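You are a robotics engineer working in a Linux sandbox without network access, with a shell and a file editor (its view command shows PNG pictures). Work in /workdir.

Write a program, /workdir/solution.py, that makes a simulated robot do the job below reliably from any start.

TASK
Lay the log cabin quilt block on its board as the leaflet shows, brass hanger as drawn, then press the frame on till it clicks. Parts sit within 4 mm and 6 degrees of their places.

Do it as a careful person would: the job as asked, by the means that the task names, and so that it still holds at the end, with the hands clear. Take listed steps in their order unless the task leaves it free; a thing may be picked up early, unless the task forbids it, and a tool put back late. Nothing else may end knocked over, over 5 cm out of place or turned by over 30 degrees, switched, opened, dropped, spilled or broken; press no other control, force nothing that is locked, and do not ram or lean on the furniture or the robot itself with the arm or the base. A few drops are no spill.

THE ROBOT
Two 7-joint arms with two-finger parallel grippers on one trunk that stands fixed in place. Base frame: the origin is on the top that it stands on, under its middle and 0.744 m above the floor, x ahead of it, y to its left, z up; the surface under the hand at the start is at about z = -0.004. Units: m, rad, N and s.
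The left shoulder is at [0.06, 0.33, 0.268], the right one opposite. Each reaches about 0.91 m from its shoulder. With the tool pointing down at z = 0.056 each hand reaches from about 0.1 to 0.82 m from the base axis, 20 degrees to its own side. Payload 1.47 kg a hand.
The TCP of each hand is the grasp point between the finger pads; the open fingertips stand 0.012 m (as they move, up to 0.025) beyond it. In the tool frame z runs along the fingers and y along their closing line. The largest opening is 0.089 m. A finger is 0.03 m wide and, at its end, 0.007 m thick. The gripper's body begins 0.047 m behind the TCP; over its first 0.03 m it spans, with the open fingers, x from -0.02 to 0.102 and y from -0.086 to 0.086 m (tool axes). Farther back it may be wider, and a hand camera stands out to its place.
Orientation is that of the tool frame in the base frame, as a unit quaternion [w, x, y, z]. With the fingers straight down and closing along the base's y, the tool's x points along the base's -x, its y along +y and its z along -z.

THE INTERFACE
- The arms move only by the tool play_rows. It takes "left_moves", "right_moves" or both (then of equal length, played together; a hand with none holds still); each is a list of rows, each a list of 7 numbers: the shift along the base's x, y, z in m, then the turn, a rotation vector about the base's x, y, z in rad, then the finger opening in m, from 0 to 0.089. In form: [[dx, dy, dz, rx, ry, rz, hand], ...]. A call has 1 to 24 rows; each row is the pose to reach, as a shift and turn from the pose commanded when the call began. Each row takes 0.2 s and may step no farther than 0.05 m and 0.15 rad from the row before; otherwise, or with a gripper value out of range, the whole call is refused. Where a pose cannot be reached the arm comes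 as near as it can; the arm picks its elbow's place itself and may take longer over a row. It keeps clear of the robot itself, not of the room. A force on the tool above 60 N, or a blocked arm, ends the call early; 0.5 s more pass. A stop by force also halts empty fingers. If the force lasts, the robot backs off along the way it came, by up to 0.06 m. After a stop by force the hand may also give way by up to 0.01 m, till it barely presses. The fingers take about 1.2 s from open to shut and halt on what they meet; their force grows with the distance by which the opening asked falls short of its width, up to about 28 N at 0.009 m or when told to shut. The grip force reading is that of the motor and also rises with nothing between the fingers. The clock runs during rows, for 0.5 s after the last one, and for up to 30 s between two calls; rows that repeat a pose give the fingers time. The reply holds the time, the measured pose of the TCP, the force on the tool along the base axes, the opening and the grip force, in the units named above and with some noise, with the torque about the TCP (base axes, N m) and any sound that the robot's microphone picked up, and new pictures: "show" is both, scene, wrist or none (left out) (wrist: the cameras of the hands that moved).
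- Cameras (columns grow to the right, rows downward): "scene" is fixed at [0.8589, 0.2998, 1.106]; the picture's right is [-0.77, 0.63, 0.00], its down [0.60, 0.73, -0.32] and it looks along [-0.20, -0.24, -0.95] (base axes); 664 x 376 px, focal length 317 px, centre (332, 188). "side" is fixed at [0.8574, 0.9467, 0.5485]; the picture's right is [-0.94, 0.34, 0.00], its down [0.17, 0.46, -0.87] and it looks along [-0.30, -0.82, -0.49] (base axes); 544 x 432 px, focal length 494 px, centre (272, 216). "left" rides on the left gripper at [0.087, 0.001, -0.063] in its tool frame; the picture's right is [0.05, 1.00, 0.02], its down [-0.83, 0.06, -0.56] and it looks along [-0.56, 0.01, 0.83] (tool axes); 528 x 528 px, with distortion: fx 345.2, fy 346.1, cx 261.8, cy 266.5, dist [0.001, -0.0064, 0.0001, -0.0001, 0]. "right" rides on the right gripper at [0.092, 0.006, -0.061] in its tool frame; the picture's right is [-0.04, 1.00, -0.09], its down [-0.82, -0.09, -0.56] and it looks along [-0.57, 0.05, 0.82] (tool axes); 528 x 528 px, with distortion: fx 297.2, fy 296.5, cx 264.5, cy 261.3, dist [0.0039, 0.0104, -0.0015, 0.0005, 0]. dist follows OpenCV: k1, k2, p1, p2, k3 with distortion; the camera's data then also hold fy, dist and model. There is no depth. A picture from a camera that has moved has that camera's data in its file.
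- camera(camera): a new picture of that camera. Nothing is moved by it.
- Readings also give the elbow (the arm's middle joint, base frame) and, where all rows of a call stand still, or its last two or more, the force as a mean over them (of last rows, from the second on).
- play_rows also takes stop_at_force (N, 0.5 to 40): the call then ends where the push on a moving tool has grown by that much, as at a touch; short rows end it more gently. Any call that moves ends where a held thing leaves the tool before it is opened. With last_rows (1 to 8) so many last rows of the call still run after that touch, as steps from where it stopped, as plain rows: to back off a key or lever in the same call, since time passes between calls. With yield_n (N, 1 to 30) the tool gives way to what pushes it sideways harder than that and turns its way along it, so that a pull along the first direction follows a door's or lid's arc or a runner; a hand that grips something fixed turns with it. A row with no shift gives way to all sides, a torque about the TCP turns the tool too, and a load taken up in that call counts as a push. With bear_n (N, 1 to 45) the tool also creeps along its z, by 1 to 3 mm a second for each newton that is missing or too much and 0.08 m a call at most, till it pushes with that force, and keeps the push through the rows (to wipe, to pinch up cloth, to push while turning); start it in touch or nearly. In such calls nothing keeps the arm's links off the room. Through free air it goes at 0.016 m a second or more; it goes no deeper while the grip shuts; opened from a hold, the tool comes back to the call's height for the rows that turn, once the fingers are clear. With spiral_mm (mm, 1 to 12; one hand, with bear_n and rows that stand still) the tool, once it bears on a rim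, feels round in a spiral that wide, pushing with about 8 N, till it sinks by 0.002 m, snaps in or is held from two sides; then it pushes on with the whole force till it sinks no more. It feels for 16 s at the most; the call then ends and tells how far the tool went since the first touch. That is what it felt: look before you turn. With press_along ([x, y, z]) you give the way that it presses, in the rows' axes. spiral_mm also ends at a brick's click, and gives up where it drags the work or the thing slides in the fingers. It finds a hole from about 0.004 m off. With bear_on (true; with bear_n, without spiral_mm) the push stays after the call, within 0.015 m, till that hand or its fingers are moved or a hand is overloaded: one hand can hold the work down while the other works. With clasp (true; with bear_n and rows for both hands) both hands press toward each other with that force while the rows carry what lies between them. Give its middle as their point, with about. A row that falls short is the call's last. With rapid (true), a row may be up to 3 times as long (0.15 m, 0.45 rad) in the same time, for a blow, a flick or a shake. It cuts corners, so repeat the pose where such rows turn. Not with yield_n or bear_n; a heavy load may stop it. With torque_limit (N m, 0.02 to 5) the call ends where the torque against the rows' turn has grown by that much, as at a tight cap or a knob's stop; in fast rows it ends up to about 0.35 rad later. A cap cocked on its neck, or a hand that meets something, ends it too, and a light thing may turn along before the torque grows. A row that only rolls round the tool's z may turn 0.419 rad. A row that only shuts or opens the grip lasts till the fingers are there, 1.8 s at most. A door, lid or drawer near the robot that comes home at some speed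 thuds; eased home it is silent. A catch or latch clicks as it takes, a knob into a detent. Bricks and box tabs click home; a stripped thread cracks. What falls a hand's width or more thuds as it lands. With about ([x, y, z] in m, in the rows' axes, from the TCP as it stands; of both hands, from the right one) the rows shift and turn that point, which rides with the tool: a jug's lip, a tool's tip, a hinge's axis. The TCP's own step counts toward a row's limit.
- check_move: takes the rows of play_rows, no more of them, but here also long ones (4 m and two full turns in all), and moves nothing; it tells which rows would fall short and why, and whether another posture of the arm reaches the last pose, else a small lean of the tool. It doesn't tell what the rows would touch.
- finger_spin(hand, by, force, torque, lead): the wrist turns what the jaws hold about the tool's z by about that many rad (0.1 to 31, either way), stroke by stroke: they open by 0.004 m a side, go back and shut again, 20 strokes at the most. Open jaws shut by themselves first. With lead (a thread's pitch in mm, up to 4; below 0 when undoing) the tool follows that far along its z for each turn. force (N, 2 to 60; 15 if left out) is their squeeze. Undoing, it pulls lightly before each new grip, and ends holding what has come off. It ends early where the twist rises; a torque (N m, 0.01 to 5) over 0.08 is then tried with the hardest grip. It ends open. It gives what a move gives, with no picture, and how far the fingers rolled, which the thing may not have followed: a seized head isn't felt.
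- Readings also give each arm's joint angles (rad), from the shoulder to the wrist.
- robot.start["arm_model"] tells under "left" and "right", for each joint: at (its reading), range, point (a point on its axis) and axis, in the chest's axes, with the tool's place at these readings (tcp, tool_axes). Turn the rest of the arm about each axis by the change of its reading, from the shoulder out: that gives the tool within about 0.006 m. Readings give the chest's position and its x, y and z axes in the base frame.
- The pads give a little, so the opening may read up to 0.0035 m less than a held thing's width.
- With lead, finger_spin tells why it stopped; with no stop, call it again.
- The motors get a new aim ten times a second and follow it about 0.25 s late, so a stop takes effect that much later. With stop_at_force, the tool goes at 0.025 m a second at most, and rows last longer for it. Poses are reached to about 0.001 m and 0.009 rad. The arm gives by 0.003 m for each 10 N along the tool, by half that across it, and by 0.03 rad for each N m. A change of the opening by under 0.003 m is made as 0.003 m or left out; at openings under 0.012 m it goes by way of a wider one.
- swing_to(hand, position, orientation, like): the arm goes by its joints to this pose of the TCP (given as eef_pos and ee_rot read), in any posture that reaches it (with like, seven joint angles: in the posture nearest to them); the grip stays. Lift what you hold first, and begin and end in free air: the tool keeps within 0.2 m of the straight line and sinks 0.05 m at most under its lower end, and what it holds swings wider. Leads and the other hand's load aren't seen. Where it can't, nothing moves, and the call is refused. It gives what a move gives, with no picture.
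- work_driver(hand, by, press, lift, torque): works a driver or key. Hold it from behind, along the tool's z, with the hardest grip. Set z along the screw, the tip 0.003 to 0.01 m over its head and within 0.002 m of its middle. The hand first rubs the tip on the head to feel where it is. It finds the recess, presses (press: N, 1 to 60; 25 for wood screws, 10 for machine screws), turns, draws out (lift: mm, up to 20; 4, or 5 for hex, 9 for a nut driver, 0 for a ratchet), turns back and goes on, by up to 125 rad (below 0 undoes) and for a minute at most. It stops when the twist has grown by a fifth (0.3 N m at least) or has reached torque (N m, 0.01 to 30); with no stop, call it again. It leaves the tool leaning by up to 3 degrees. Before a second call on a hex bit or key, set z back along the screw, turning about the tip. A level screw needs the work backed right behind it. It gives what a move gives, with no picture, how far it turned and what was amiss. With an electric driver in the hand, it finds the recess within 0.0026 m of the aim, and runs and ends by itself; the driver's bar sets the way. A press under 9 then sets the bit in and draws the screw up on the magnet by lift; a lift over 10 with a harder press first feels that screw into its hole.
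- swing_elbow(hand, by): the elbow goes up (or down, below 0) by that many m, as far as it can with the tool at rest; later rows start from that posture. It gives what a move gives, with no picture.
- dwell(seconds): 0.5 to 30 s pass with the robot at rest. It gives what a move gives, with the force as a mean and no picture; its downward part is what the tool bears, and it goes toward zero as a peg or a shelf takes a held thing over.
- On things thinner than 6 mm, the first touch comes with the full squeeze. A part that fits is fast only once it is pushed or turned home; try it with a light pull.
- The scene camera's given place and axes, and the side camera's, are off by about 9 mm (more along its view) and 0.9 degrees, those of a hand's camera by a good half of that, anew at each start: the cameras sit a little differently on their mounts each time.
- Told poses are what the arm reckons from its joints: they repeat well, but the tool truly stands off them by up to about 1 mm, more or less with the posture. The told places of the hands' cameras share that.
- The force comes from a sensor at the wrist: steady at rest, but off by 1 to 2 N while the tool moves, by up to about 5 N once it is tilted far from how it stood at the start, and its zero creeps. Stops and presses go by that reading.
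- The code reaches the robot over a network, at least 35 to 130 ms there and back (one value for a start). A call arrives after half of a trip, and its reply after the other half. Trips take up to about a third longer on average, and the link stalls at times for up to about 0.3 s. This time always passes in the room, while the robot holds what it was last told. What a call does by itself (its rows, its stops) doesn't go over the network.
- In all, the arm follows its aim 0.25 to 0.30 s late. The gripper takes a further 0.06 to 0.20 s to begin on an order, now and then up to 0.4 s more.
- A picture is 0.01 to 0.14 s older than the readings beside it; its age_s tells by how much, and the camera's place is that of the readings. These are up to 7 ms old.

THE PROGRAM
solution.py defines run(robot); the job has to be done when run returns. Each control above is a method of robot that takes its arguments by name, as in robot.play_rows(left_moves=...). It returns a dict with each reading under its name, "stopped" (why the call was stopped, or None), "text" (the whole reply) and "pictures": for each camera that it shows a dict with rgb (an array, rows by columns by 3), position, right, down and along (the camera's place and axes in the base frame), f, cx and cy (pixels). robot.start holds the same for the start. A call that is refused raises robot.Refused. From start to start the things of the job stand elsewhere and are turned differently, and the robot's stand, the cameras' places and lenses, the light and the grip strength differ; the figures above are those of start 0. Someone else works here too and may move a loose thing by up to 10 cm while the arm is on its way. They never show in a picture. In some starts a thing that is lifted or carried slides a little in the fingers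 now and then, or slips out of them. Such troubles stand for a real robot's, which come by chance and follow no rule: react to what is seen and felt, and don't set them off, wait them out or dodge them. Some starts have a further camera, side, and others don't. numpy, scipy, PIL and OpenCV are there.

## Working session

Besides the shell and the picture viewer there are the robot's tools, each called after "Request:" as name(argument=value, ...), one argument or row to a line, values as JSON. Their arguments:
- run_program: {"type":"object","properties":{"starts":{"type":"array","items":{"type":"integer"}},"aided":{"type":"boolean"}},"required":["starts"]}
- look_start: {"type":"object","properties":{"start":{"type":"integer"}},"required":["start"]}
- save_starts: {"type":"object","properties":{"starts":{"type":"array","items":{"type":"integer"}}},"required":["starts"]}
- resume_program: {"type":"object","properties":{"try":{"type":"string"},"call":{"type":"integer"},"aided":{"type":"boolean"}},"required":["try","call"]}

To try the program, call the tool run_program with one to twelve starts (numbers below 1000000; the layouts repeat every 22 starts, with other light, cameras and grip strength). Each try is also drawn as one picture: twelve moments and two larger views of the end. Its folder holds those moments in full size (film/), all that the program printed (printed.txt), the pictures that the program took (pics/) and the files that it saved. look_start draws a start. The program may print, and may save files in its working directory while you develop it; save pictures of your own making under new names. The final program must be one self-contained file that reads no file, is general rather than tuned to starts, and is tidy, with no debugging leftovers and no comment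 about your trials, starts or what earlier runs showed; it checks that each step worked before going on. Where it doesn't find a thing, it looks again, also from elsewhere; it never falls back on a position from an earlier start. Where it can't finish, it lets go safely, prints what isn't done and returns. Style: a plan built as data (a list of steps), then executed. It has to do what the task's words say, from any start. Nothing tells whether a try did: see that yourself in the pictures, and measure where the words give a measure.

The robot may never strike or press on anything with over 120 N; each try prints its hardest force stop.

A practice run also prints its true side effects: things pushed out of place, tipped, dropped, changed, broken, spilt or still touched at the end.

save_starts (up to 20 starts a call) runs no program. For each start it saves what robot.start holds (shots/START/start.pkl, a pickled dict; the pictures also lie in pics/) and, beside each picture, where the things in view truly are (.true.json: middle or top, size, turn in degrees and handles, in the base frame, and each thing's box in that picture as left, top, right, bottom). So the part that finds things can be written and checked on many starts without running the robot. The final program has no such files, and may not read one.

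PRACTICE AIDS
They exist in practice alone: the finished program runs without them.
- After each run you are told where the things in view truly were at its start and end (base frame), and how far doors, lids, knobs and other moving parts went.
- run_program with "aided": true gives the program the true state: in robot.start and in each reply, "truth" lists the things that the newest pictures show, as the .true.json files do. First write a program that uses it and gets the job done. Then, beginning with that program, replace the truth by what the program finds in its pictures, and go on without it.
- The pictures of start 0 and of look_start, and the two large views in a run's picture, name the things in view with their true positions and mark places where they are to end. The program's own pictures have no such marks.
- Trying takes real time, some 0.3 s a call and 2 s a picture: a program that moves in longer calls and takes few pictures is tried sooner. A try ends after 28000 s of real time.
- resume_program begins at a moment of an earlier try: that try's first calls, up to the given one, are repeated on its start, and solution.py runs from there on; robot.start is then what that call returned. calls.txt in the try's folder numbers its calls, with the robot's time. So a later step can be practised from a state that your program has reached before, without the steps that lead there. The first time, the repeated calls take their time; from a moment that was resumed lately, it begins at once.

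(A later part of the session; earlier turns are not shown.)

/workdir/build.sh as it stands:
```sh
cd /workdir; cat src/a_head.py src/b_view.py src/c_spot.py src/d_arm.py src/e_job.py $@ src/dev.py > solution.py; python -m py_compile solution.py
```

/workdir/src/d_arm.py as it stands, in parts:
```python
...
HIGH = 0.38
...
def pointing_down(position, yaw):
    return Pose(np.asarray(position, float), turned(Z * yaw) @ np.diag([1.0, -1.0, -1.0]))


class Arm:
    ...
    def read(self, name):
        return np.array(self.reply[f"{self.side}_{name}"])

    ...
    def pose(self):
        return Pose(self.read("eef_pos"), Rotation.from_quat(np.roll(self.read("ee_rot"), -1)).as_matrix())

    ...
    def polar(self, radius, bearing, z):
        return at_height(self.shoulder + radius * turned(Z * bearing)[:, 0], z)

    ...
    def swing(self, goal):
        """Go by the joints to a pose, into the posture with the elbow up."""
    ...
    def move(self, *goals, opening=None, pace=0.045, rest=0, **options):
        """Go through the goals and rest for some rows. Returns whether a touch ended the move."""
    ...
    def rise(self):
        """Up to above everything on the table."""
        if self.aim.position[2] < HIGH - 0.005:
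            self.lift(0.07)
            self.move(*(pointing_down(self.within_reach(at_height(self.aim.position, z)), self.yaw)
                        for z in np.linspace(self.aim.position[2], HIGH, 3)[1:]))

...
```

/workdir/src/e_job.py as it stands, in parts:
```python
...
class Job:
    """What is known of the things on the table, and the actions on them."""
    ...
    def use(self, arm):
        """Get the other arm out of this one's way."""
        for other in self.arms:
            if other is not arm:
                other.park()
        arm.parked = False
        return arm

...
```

View /workdir/v/a.png

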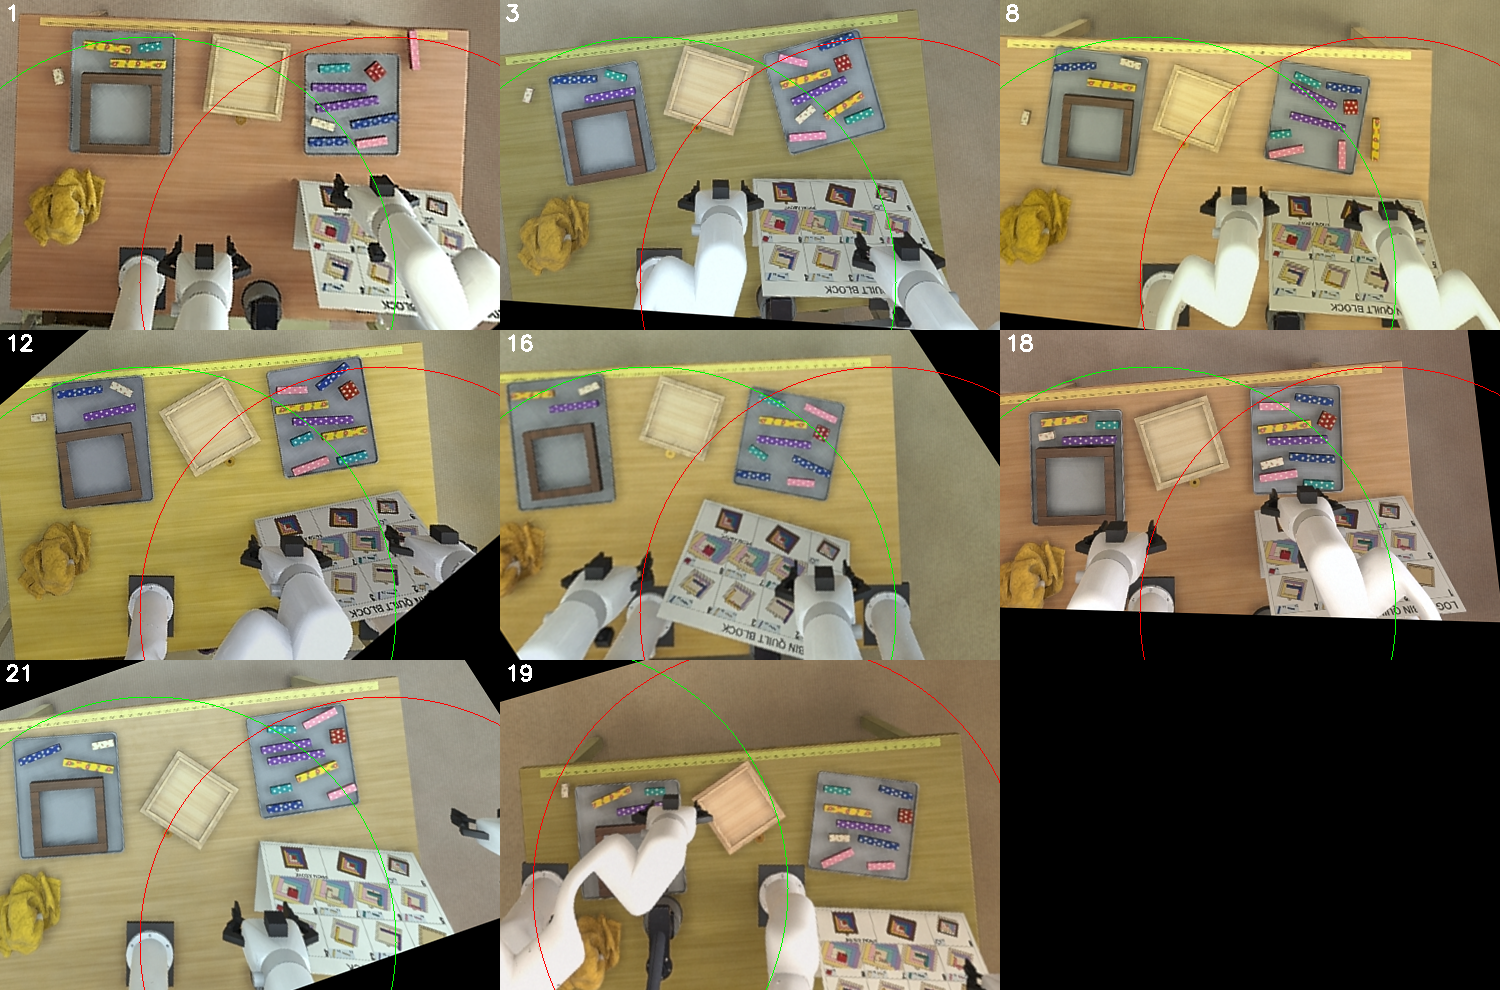

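```bash
cd /workdir && cat > src/x_reach.py <<'EOF'

def run(robot):
    job=Job(robot); a=job.use(job.arms[1])
    for b in(0.4,-0.9):
      for tw in (0,1.4,-1.4):
        a.rise(); a.swing(pointing_down(a.polar(.32,b,HIGH),b+tw)); a.move(pointing_down(a.polar(.27,b,.09),b+tw),opening=.03)
        for R in ([np.arange(.25,.12,-.01)]+([np.arange(.66,.74,.005)] if tw==0 and b>0 else [])):
          for z in(.04,.09):
            r=robot.check_move(right_moves=[[*(a.polar(x,b,z)-a.aim.position),0,0,0,.03] for x in R]); print(b,tw,z,R[0],r['text'][:260].replace('\n',' '))
    a.move(pointing_down(a.polar(.27,.4,.09),.4))
    for x in np.arange(.23,.13,-.015):
        a.move(pointing_down(a.polar(x,.4,.08),.4)); print(x,(a.pose.position-a.aim.position)*1e3,a.read('joint angles'))
EOF
sh build.sh src/x_reach.py
```

```text
(no output)
```

Request:
run_program(
  starts=[19],
  aided=true,
)

```text
start 19: the program ran to its end; ended at 57 s after 41 calls; force stops 0; side effects: none; picture: runs/015_start19/film.png
truly, at the start (base frame, m): hearth square middle [0.281, -0.669, 0.008], turned -96.0 degrees; quilt strip middle [0.346, 0.273, 0.005], turned -179.0 degrees; quilt strip middle [0.221, -0.486, 0.008], turned -91.0 degrees; quilt strip middle [0.345, 0.023, 0.009], turned -88.0 degrees; quilt strip middle [0.351, -0.481, 0.008], turned 83.0 degrees; quilt strip middle [0.145, -0.601, 0.008], turned 93.0 degrees; quilt strip middle [0.165, -0.482, 0.008], turned -66.0 degrees; quilt strip middle [0.344, -0.643, 0.008], turned 75.0 degrees; quilt strip middle [0.207, -0.595, 0.008], turned 78.0 degrees; quilt strip middle [0.329, 0.142, 0.009], turned -66.0 degrees; quilt strip middle [0.295, -0.51, 0.008], turned 83.0 degrees; quilt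 strip middle [0.297, 0.063, 0.009], turned -81.0 degrees; quilt strip middle [0.252, -0.554, 0.008], turned -97.0 degrees; block frame middle [0.16, 0.086, 0.012], turned -86.0 degrees; leaflet middle [-0.077, -0.618, 0.13], turned 88.0 degrees; backing board middle [0.291, -0.215, 0.007], turned 125.0 degrees
truly, at the end (base frame, m): hearth square middle [0.281, -0.669, 0.008], turned -96.0 degrees; quilt strip middle [0.346, 0.273, 0.005], turned -179.0 degrees; quilt strip middle [0.221, -0.486, 0.008], turned -91.0 degrees; quilt strip middle [0.345, 0.023, 0.009], turned -88.0 degrees; quilt strip middle [0.351, -0.481, 0.008], turned 83.0 degrees; quilt strip middle [0.145, -0.601, 0.008], turned 93.0 degrees; quilt strip middle [0.165, -0.482, 0.008], turned -66.0 degrees; quilt strip middle [0.344, -0.643, 0.008], turned 75.0 degrees; quilt strip middle [0.207, -0.595, 0.008], turned 78.0 degrees; quilt strip middle [0.329, 0.142, 0.009], turned -66.0 degrees; quilt strip middle [0.295, -0.51, 0.008], turned 83.0 degrees; quilt strip middle [0.297, 0.063, 0.009], turned -81.0 degrees; quilt strip middle [0.252, -0.554, 0.008], turned -97.0 degrees; block frame middle [0.16, 0.086, 0.012], turned -86.0 degrees; backing board middle [0.291, -0.215, 0.007], turned 125.0 degrees; strip tray middle [0.252, -0.554, 0.003], turned 83.0 degrees
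real 56 d in row 1 (right hand): the arm was blocked; the commanded pose is now the measured one)
```

```bash
cd /workdir && cut -c1-210 runs/015_start19/dbg.txt
```

```text
[6 10s] 0.4 0 0.04 0.25 right hand would fall short: row 10, 11, 12, 13 (row 10: joint 2, 4 at its end (1 is at the shoulder); short by 0.012 m and 0.0 rad; another posture of the arm reaches the last pose)
[7 10s] 0.4 0 0.09 0.25 right hand would fall short: row 12, 13 (row 12: joint 2, 4 at its end (1 is at the shoulder); short by 0.007 m and 0.0 rad; another posture of the arm reaches the last pose)
[8 10s] 0.4 0 0.04 0.66 right hand would fall short: row 15, 16 (row 15: the arm is stretched; short by 0.006 m and 0.0 rad; no clear posture reaches the last pose from here; it does with the tool turned by [0.
[9 10s] 0.4 0 0.09 0.66 right hand would fall short: row 14, 15, 16 (row 14: the arm is stretched; short by 0.004 m and 0.0 rad; no clear posture reaches the last pose from here; it does with the tool turned by
[13 17s] 0.4 1.4 0.04 0.25 right hand would fall short: row 10, 11, 12, 13 (row 10: joint 2, 4 at its end (1 is at the shoulder); short by 0.012 m and 0.0 rad; no clear posture reaches the last pose from here; 
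[14 17s] 0.4 1.4 0.09 0.25 right hand would fall short: row 12, 13 (row 12: joint 2, 4 at its end (1 is at the shoulder); short by 0.007 m and 0.0 rad; no clear posture reaches the last pose from here; it does 
[18 26s] 0.4 -1.4 0.04 0.25 right hand would fall short: row 10, 11, 12, 13 (row 10: joint 2, 4 at its end (1 is at the shoulder); short by 0.012 m and 0.0 rad; no clear posture reaches the last pose from here;
[19 26s] 0.4 -1.4 0.09 0.25 right hand would fall short: row 12, 13 (row 12: joint 2, 4 at its end (1 is at the shoulder); short by 0.007 m and 0.0 rad; no clear posture reaches the last pose from here; it does
[23 32s] -0.9 0 0.04 0.25 right hand would fall short: row 10, 11, 12, 13 (row 10: joint 2, 4 at its end (1 is at the shoulder); short by 0.012 m and 0.0 rad; another posture of the arm reaches the last pose)
[24 32s] -0.9 0 0.09 0.25 right hand would fall short: row 12, 13 (row 12: joint 2, 4 at its end (1 is at the shoulder); short by 0.007 m and 0.0 rad; another posture of the arm reaches the last pose)
[28 39s] -0.9 1.4 0.04 0.25 right hand would fall short: row 10, 11, 12, 13 (row 10: joint 2, 4 at its end (1 is at the shoulder); short by 0.012 m and 0.0 rad; no clear posture reaches the last pose from here;
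[29 39s] -0.9 1.4 0.09 0.25 right hand would fall short: row 12, 13 (row 12: joint 2, 4 at its end (1 is at the shoulder); short by 0.007 m and 0.0 rad; no clear posture reaches the last pose from here; it does
[33 47s] -0.9 -1.4 0.04 0.25 right hand would fall short: row 10, 11, 12, 13 (row 10: joint 2, 4 at its end (1 is at the shoulder); short by 0.012 m and 0.0 rad; no clear posture reaches the last pose from here
[34 47s] -0.9 -1.4 0.09 0.25 right hand would fall short: row 12, 13 (row 12: joint 2, 4 at its end (1 is at the shoulder); short by 0.007 m and 0.0 rad; no clear posture reaches the last pose from here; it doe
[36 53s] 0.23 [ 0.056  -0.0662 -0.6   ] [ 0.295 -0.618  0.141  3.053  0.124  0.705 -0.082]
[37 54s] 0.21500000000000002 [ 0.4719  0.4751 -0.2   ] [ 0.305 -0.707  0.138  3.098  0.129  0.75  -0.082]
[38 54s] 0.20000000000000004 [-0.2122  0.6163 -0.4   ] [ 0.318 -0.815  0.134  3.147  0.133  0.81  -0.08 ]
[39 56s] 0.18500000000000005 [ 0.3037  0.4576 -0.2   ] [ 0.827 -1.052 -0.681  3.159 -0.686  1.035  0.443]
[40 56s] 0.17000000000000007 [ 0.1196  0.0989 -0.2   ] [ 1.042 -1.431 -1.004  3.163 -1.005  1.417  0.663]
[41 57s] TROUBLE the right arm didn't arrive (stopped in row 1 (right hand): the arm was blocked; the commanded pose is now the measured one)
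```

```bash
cd /workdir && ls && ls src runs && cat build.sh && cat src/a_head.py src/b_view.py
```

```text
R.npy
__pycache__
base.py
build.sh
calls.py
data.pkl
fits.py
geo0.py
geo1.py
lf.py
mkdata.py
mont.py
o1.txt
pics
runs
shots
show.py
solution.py
sq.pkl
src
start0
t_cal.py
t_close.py
t_gap.py
t_pc.py
t_sq.py
tab.py
util.py
v
runs:
003_start7
004_start0
005_start0
006_start0
008_start19
008_start30
008_start5
008_start7
009_start0
009_start4
009_start7
010_start0
010_start4
010_start7
011_start4
012_start4
013_start4
014_start4
015_start19

src:
a_head.py
b_view.py
c_spot.py
d_arm.py
dev.py
e_job.py
x_collect.py
x_frame.py
x_frame2.py
x_reach.py
cd /workdir; cat src/a_head.py src/b_view.py src/c_spot.py src/d_arm.py src/e_job.py $@ src/dev.py > solution.py; python -m py_compile solution.py
"""Lay the log cabin quilt block on its board and press the frame on."""
from collections import namedtuple
from dataclasses import dataclass, replace
from itertools import product

import cv2
import numpy as np
from scipy.ndimage import gaussian_filter1d
from scipy.optimize import least_squares
from scipy.spatial.distance import cdist
from scipy.spatial.transform import Rotation

# Nominal sizes in m; the set's common scale is measured on the board.
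CELL = 0.020
PLAY = 0.0004
THICK = 0.016
FLOOR, RIM_TOP = 0.012, 0.020
POCKET, RIM_OUT, PLATE = 0.0807, 0.0887, 0.100
WINDOW, BAR, FRAME_TOP = 0.076, 0.088, 0.0224
HANGER_AT, HANGER_RADII = (0.0, 0.111, 0.003), (0.013, 0.005)
TRAY_FLOOR = 0.0037

# The leaflet's block, in cells from the board's middle: x to the right, y toward the hanger.
# "out" points from a piece to the wall or neighbour that it lies against.
Piece = namedtuple("Piece", "colour length width x y out")
BOTTOM, LEFT, TOP, RIGHT, MIDDLE = (0, -1, 0), (-1, 0, 0), (0, 1, 0), (1, 0, 0), (0, 0, 0)
PIECES = [
    Piece("purple", 8, 1, 0.0, -3.5, BOTTOM),
    Piece("purple", 7, 1, -3.5, 0.5, LEFT),
    Piece("yellow", 7, 1, 0.5, 3.5, TOP),
    Piece("yellow", 6, 1, 3.5, 0.0, RIGHT),
    Piece("blue", 6, 1, 0.0, -2.5, BOTTOM),
    Piece("blue", 5, 1, -2.5, 0.5, LEFT),
    Piece("pink", 5, 1, 0.5, 2.5, TOP),
    Piece("pink", 4, 1, 2.5, 0.0, RIGHT),
    Piece("teal", 4, 1, 0.0, -1.5, BOTTOM),
    Piece("teal", 3, 1, -1.5, 0.5, LEFT),
    Piece("cream", 3, 1, 0.5, 1.5, TOP),
    Piece("cream", 2, 1, 1.5, 0.0, RIGHT),
    Piece("red", 2, 2, 0.0, 0.0, MIDDLE),
]

# Each fabric's mean tint (see tint()), how far light and cameras spread it, and how its print varies it.
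Fabric = namedtuple("Fabric", "tint spread print")
FABRICS = {
    "purple": Fabric((0.30, 0.44, 4.93), (0.07, 0.09, 0.20), (0.09, 0.16, 0.16)),
    "yellow": Fabric((0.20, -0.78, 5.01), (0.07, 0.15, 0.20), (0.11, 0.27, 0.08)),
    "blue": Fabric((-0.15, 0.31, 4.70), (0.08, 0.08, 0.20), (0.10, 0.18, 0.25)),
    "pink": Fabric((0.37, 0.07, 5.28), (0.08, 0.07, 0.18), (0.07, 0.03, 0.05)),
    "teal": Fabric((-0.58, -0.05, 4.91), (0.13, 0.07, 0.20), (0.24, 0.01, 0.17)),
    "cream": Fabric((0.08, -0.16, 5.33), (0.06, 0.07, 0.15), (0.03, 0.02, 0.08)),
    "red": Fabric((0.64, -0.11, 4.72), (0.10, 0.09, 0.18), (0.26, 0.06, 0.26)),
}
WALNUT = (0.25, -0.22, 4.55)

X, Y, Z = np.eye(3)


# ---------------------------------------------------------------- geometry

def turned(rotvec):
    return Rotation.from_rotvec(rotvec).as_matrix()


def rotvec(matrix):
    return Rotation.from_matrix(matrix).as_rotvec()


def wrap(angle, period=2 * np.pi):
    return (angle + period / 2) % period - period / 2


def norm(vectors):
    return np.linalg.norm(vectors, axis=-1)


def unit(vectors):
    return vectors / np.maximum(norm(vectors), 1e-12)[..., None]


def heading(vector):
    return float(np.arctan2(vector[1], vector[0]))


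def at_height(position, z):
    return np.array([position[0], position[1], z])


Pose = namedtuple("Pose", "position axes")
Box = namedtuple("Box", "centre axes half")
# Samples along convex edges: the point, the edge's direction and its two faces' normals.
Shape = namedtuple("Shape", "point along first second radius boxes")


def make_shape(edges, boxes):
    """Sample edges given as (middle, half length, first normal, second normal, rounding)."""
    rows = []
    for middle, half, first, second, radius in edges:
        along = np.cross(first, second)
        for offset in np.linspace(0.004 - half, half - 0.004, 4 + round(half / 0.006)):
            rows.append((middle + offset * along, along, first, second, radius))
    return Shape(*map(np.array, zip(*rows)), boxes)


def ring_boxes(inner, outer, low, high):
    return [(n * (inner + outer) / 2 + Z * (low + high) / 2,
             abs(n) * (outer - inner) / 2 + abs(np.cross(n, Z)) * outer + Z * (high - low) / 2)
            for n in (X, Y, -X, -Y)]


def half_size(piece):
    return np.array([piece.length * CELL - PLAY, piece.width * CELL - PLAY, THICK]) / 2


def piece_shape(piece):
    """A piece, with the origin at its middle."""
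    half = half_size(piece)
    pairs = [(up, n) for up in (Z, -Z) for n in (X, Y, -X, -Y)] + list(product((X, -X), (Y, -Y)))
    edges = [((a + b) * half, abs(np.cross(a, b)) @ half, a, b, 0.0015) for a, b in pairs]
    return make_shape(edges, [(np.zeros(3), half)])


def board_shape():
    """The board, with the origin at the middle of its underside."""
    rings = [(PLATE, FLOOR, 1, 0.0005), (RIM_OUT, RIM_TOP, 1, 0.0015), (POCKET, RIM_TOP, -1, 0.0015)]
    edges = [(n * half + Z * z, half, Z, sign * n, radius)
             for half, z, sign, radius in rings for n in (X, Y, -X, -Y)]
    plate = (Z * FLOOR / 2, np.array([PLATE, PLATE, FLOOR / 2]))
    return make_shape(edges, [plate] + ring_boxes(POCKET, RIM_OUT, FLOOR, RIM_TOP))


def frame_shape():
    """The frame, with the origin at the middle of its underside."""
    rings = [(PLATE, FRAME_TOP, Z, 1), (WINDOW, FRAME_TOP, Z, -1), (PLATE, 0.0, -Z, 1)]
    edges = [(n * half + Z * z, half, up, sign * n, 0.0015)
             for half, z, up, sign in rings for n in (X, Y, -X, -Y)]
    return make_shape(edges, ring_boxes(WINDOW, PLATE, 0.0, FRAME_TOP))


SHAPES = {"board": board_shape(), "frame": frame_shape(), **{p: piece_shape(p) for p in PIECES}}


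@dataclass(frozen=True)
class Body:
    """Where a thing (a piece, "board" or "frame") is."""
    thing: object
    position: np.ndarray
    axes: np.ndarray
    scale: float

    @property
    def shape(self):
        return SHAPES[self.thing]

    @property
    def yaw(self):
        return heading(self.axes[:, 0])

    def world(self, points):
        return self.position + self.scale * np.asarray(points) @ self.axes.T

    def local(self, points):
        return (np.asarray(points) - self.position) @ self.axes / self.scale

    def nudged(self, change):
        """Shifted, turned (both in its own axes) and rescaled by seven numbers."""
        return Body(self.thing, self.position + self.axes @ change[:3],
                    self.axes @ turned(change[3:6]), self.scale * (1 + change[6]))

    def relative_to(self, pose):
        return replace(self, position=(self.position - pose.position) @ pose.axes, axes=pose.axes.T @ self.axes)

    def carried_by(self, pose):
        return replace(self, position=pose.position + pose.axes @ self.position, axes=pose.axes @ self.axes)

    def boxes(self, margin=0.0):
        return [Box(self.world(c), self.axes, self.scale * h + margin) for c, h in self.shape.boxes]


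def hidden(eye, points, boxes):
    """Which points lie in or behind one of the boxes, seen from the eye."""
    result = np.zeros(points.shape[:-1], bool)
    for box in boxes:
        start = (eye - box.centre) @ box.axes
        ray = (points - eye) @ box.axes + 1e-12
        a, b = (-box.half - start) / ray, (box.half - start) / ray
        enter, leave = np.minimum(a, b).max(-1), np.maximum(a, b).min(-1)
        result |= (enter < leave) & (enter < 1) & (leave > 0)
    return result


# ---------------------------------------------------------------- pictures and edge fitting

class View:
    """A picture with its camera's pose, corrected by the mount's error (turn, then shift)."""

    def __init__(self, picture, mount=np.zeros(6), screens=()):
        self.picture = picture
        self.image = picture["rgb"].astype(np.float32)
        self.screens = list(screens)
        self.remount(mount)

    def remount(self, mount):
        told = np.array([self.picture[key] for key in ("right", "down", "along")]).T
        told = turned(rotvec(told))
        self.eye = self.picture["position"] + told @ mount[3:]
        self.axes = told @ turned(mount[:3])

    def project(self, points):
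        lens = self.picture
        seen = (points - self.eye) @ self.axes
        depth = np.maximum(seen[..., 2], 0.2 * norm(seen) + 1e-6)
        x, y = seen[..., 0] / depth, seen[..., 1] / depth
        k1, k2, p1, p2, k3 = lens.get("dist", np.zeros(5))
        r2 = x * x + y * y
        gain = 1 + r2 * (k1 + np.minimum(r2, 2) * (k2 + np.minimum(r2, 2) * k3))
        u = x * gain + 2 * p1 * x * y + p2 * (r2 + 2 * x * x)
        v = y * gain + 2 * p2 * x * y + p1 * (r2 + 2 * y * y)
        return np.stack([lens["f"] * u + lens["cx"], lens.get("fy", lens["f"]) * v + lens["cy"]], -1)

    def inside(self, pixels, margin=1):
        size = np.array(self.image.shape[1::-1])
        return ((pixels >= margin) & (pixels <= size - 1 - margin)).all(-1)

    def sees(self, points, screens=(), margin=1):
        shown = self.inside(self.project(points), margin)
        return shown & ~hidden(self.eye, points, [*self.screens, *screens])

    def sample(self, pixels, image=None):
        image = self.image if image is None else image
        grid = pixels.astype(np.float32).reshape(len(pixels), -1, 2)
        values = cv2.remap(image, grid, None, cv2.INTER_LINEAR, borderMode=cv2.BORDER_REPLICATE)
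        return values.reshape(*pixels.shape[:-1], -1)


Outline = namedtuple("Outline", "point along normal kind")
TOP_EDGE, CREASE, FLANK_EDGE = range(3)
Marks = namedtuple("Marks", "point normal pixel rows outline")
PALE = np.array([0.2, 0.3, 0.5], np.float32)

# How freely refine() may shift, turn and rescale a body.
ANYHOW = (0.01, 0.01, 0.01, 0.02, 0.02, 0.03, 0)
LYING = (0.005, 0.005, 0.003, 0, 0, 0.05, 0)
LEVEL = (0.005, 0.005, 0, 0, 0, 0.03, 0)
IN_GRIP = (0.002, 0.001, 0.0005, 0, 0.01, 0.005, 0)


def outline(view, body, screens=()):
    """The edge samples of a body that the view shows, with their normals in the picture."""
    shape = body.shape
    sight = body.local(view.eye) - shape.point
    a, b = (sight * shape.first).sum(1), (sight * shape.second).sum(1)
    slant = np.arctan2(b, a)
    crease = (a > 0) & (b > 0)
    round_by = np.where(crease, np.minimum(slant, 0.6), np.where(a > 0, -slant, np.pi - slant))
    point = shape.point + shape.radius[:, None] * (
        shape.first * (np.sin(round_by) - 1)[:, None] + shape.second * (np.cos(round_by) - 1)[:, None])
    keep = ((a > 0) | (b > 0)) & view.sees(body.world(point), [*screens, *body.boxes(-0.0015)], 4)
    point, along = point[keep], shape.along[keep]
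    inward = -np.where((a > 0)[:, None], shape.second, shape.first)[keep]
    here, ahead, within = (view.project(body.world(point + 0.001 * step)) for step in (0, along, inward))
    normal = unit((ahead - here)[:, ::-1] * [1, -1])
    normal *= np.sign((normal * (within - here)).sum(1))[:, None]
    kind = np.where(crease, CREASE, np.where((a > 0) & (shape.first[:, 2] > 0), TOP_EDGE, FLANK_EDGE))
    return Outline(point, along, normal, kind[keep])


def tint(rgb):
    """Redness, blueness and brightness, on a log scale."""
    return np.log(rgb + 15) @ np.array([[1, 0, 1 / 3], [-1, -1, 1 / 3], [0, 1, 1 / 3]], np.float32)


def top_grid(half, margin):
    """Points over a box's top and a margin round it."""
    return np.array(list(product(*(np.arange(-h - margin, h + margin, 0.0015) for h in half[:2]), half[2:])))


def top_tints(view, body):
    """The tints of a body's top, as far as the view shows it."""
    points = body.world(np.concatenate([centre + top_grid(half, -0.002) for centre, half in body.shape.boxes]))
    shown = view.sees(points)
    return tint(view.sample(view.project(points[shown] if shown.any() else points)))


def edge_layers(view, body, blur):
    """For each kind of edge, an image that rises across it toward the body's inside."""
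    image = cv2.GaussianBlur(view.image, (0, 0), blur)
    if body.thing == "board":
        return np.dstack([np.log(image @ PALE + 15) / 0.08] * 3)
    tints = tint(image)
    apart = tints - np.median(top_tints(view, body), 0)
    layers = np.dstack([-norm(apart * [1, 1, 0.5]), -0.4 * tints[..., 2], -norm(apart[..., :2])]) / 0.15
    dot = 2 * round(0.004 * view.picture["f"] / norm(body.position - view.eye)) + 1
    filled = cv2.morphologyEx(layers.astype(np.float32), cv2.MORPH_CLOSE,
                              cv2.getStructuringElement(cv2.MORPH_ELLIPSE, (dot, dot)))
    return filled * np.float32([1, -1, 1])


def search(view, body, shift, turn, grow=0.0, steps=7, screens=(), plane=np.eye(3)):
    """The shift, turn and scale that best lay the body's outline on the picture's edges.

    It shifts along the plane's first two axes and turns about its third."""
    edge = outline(view, body, screens)
    if len(edge.point) < 6:
        return body
    arms = body.world(edge.point) - body.position
    blur = max(0.7, 0.5 * shift / steps * view.picture["f"] / norm(body.position - view.eye))
    layers = edge_layers(view, body, blur)
    span = np.linspace(-shift, shift, 2 * steps + 1)
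    shifts = np.array(list(product(span, span, [0]))) @ plane.T
    lever = norm(arms).max() * steps / shift / 1.5
    best = (-np.inf, body)
    for angle, gain in product(*(np.linspace(-r, r, 2 * int(np.ceil(r * lever)) + 1) for r in (turn, grow))):
        spin = turned(plane[:, 2] * angle)
        pixels = view.project(body.position + shifts[:, None] + (1 + gain) * arms @ spin.T)
        step = view.sample(pixels + blur * edge.normal, layers) - view.sample(pixels - blur * edge.normal, layers)
        scores = np.tanh(step[:, np.arange(len(arms)), edge.kind]).sum(1)
        k = scores.argmax()
        if scores[k] > best[0]:
            best = scores[k], Body(body.thing, body.position + shifts[k], spin @ body.axes, body.scale * (1 + gain))
    return best[1]


def find_marks(view, body, reach, screens=()):
    """For each outline sample, the picture's edge within so many pixels of it."""
    edge = outline(view, body, screens)
    if not len(edge.point):
        return Marks(edge.point, edge.normal, edge.normal, edge.kind, edge)
    run = np.linspace(-0.003, 0.003, 7)[None, :, None] * edge.along[:, None]
    pixels = view.project(body.world(edge.point[:, None] + run))
    offsets = np.arange(-reach - 2, reach + 2.01, 0.25)
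    profile = view.sample(pixels[:, :, None] + offsets[:, None] * edge.normal[:, None, None]).mean(1)
    slope = 4 * gaussian_filter1d(profile, 2.5, axis=1, order=1)[:, 8:-8]
    by_light = (edge.kind == CREASE) | (body.thing == "board")
    strength = np.where(by_light[:, None], slope @ PALE, norm(slope))
    peaks = np.pad((strength[:, 1:-1] >= np.maximum(strength[:, :-2], strength[:, 2:])) * strength[:, 1:-1],
                   ((0, 0), (1, 1)))
    # A print has edges too, so a silhouette is the outermost of the strong ones.
    k = np.where(by_light, peaks.argmax(1), (peaks > 0.5 * peaks.max(1, keepdims=True)).argmax(1))
    rows = np.flatnonzero(peaks.max(1) > 2)
    before, peak, after = (strength[rows, k[rows] + d] for d in (-1, 0, 1))
    at = offsets[8 + k[rows]] + 0.125 * (after - before) / (2 * peak - before - after + 1e-6)
    normal = edge.normal[rows]
    return Marks(edge.point[rows], normal, pixels[rows, 3] + at[:, None] * normal, rows, edge)


def misses(view, body, marks):
    return ((view.project(body.world(marks.point)) - marks.pixel) * marks.normal).sum(1)


def softened(pixels):
    """Residuals whose squares grow only slowly for outliers."""
    return np.sign(pixels) * np.sqrt(np.log1p((pixels / 0.5) ** 2))


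def refine(view, body, freedom, reaches=(3, 2), screens=()):
    """Fit a body to the picture's edges; freedom is the expected spread of its seven numbers.

    Returns the body and the share of its outline that lies on edges (lengthwise or crosswise, the lesser)."""
    free = np.flatnonzero(freedom)
    spread = np.eye(7)[:, free] * np.asarray(freedom)[free]
    change = np.zeros(len(free))
    for reach in reaches:
        marks = find_marks(view, body.nudged(spread @ change), reach, screens)
        if len(marks.point) < 5:
            return body, 0.0
        change = least_squares(
            lambda c: np.r_[softened(misses(view, body.nudged(spread @ c), marks)), c], change).x
    body = body.nudged(spread @ change)
    runs = abs(marks.outline.along[:, :2])
    hits = runs[marks.rows[abs(misses(view, body, marks)) < 1.3]]
    return body, float(min((hits.sum(0) + 0.1) / (runs.sum(0) + 0.1)))



def calibrate(views, boards, height):
    """The error of a camera's mount and the board's place, from its fits in several views."""
    marks = [find_marks(view, board, 2) for view, board in zip(views, boards)]
    start = Body("board", at_height(boards[0].position, height), turned(Z * boards[0].yaw), boards[0].scale)
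    quarters = [turned(Z * (board.yaw - start.yaw - wrap(board.yaw - start.yaw, np.pi / 2))) for board in boards]
    marks = [m._replace(point=m.point @ quarter.T) for m, quarter in zip(marks, quarters)]

    def board_of(numbers):
        return start.nudged(np.r_[numbers[6:8], 0, 0, 0, numbers[8:]])

    def errors(numbers):
        for view in views:
            view.remount(numbers[:6])
        return np.concatenate([misses(view, board_of(numbers), m) for view, m in zip(views, marks)])

    rough = least_squares(lambda n: np.r_[errors(n), n / 0.02], np.zeros(10), x_scale=0.01).x
    fine = least_squares(lambda n: np.r_[softened(errors(n)), n / 0.02], rough, x_scale=0.01).x
    return fine[:6], board_of(fine), float(np.median(abs(errors(fine))))
```

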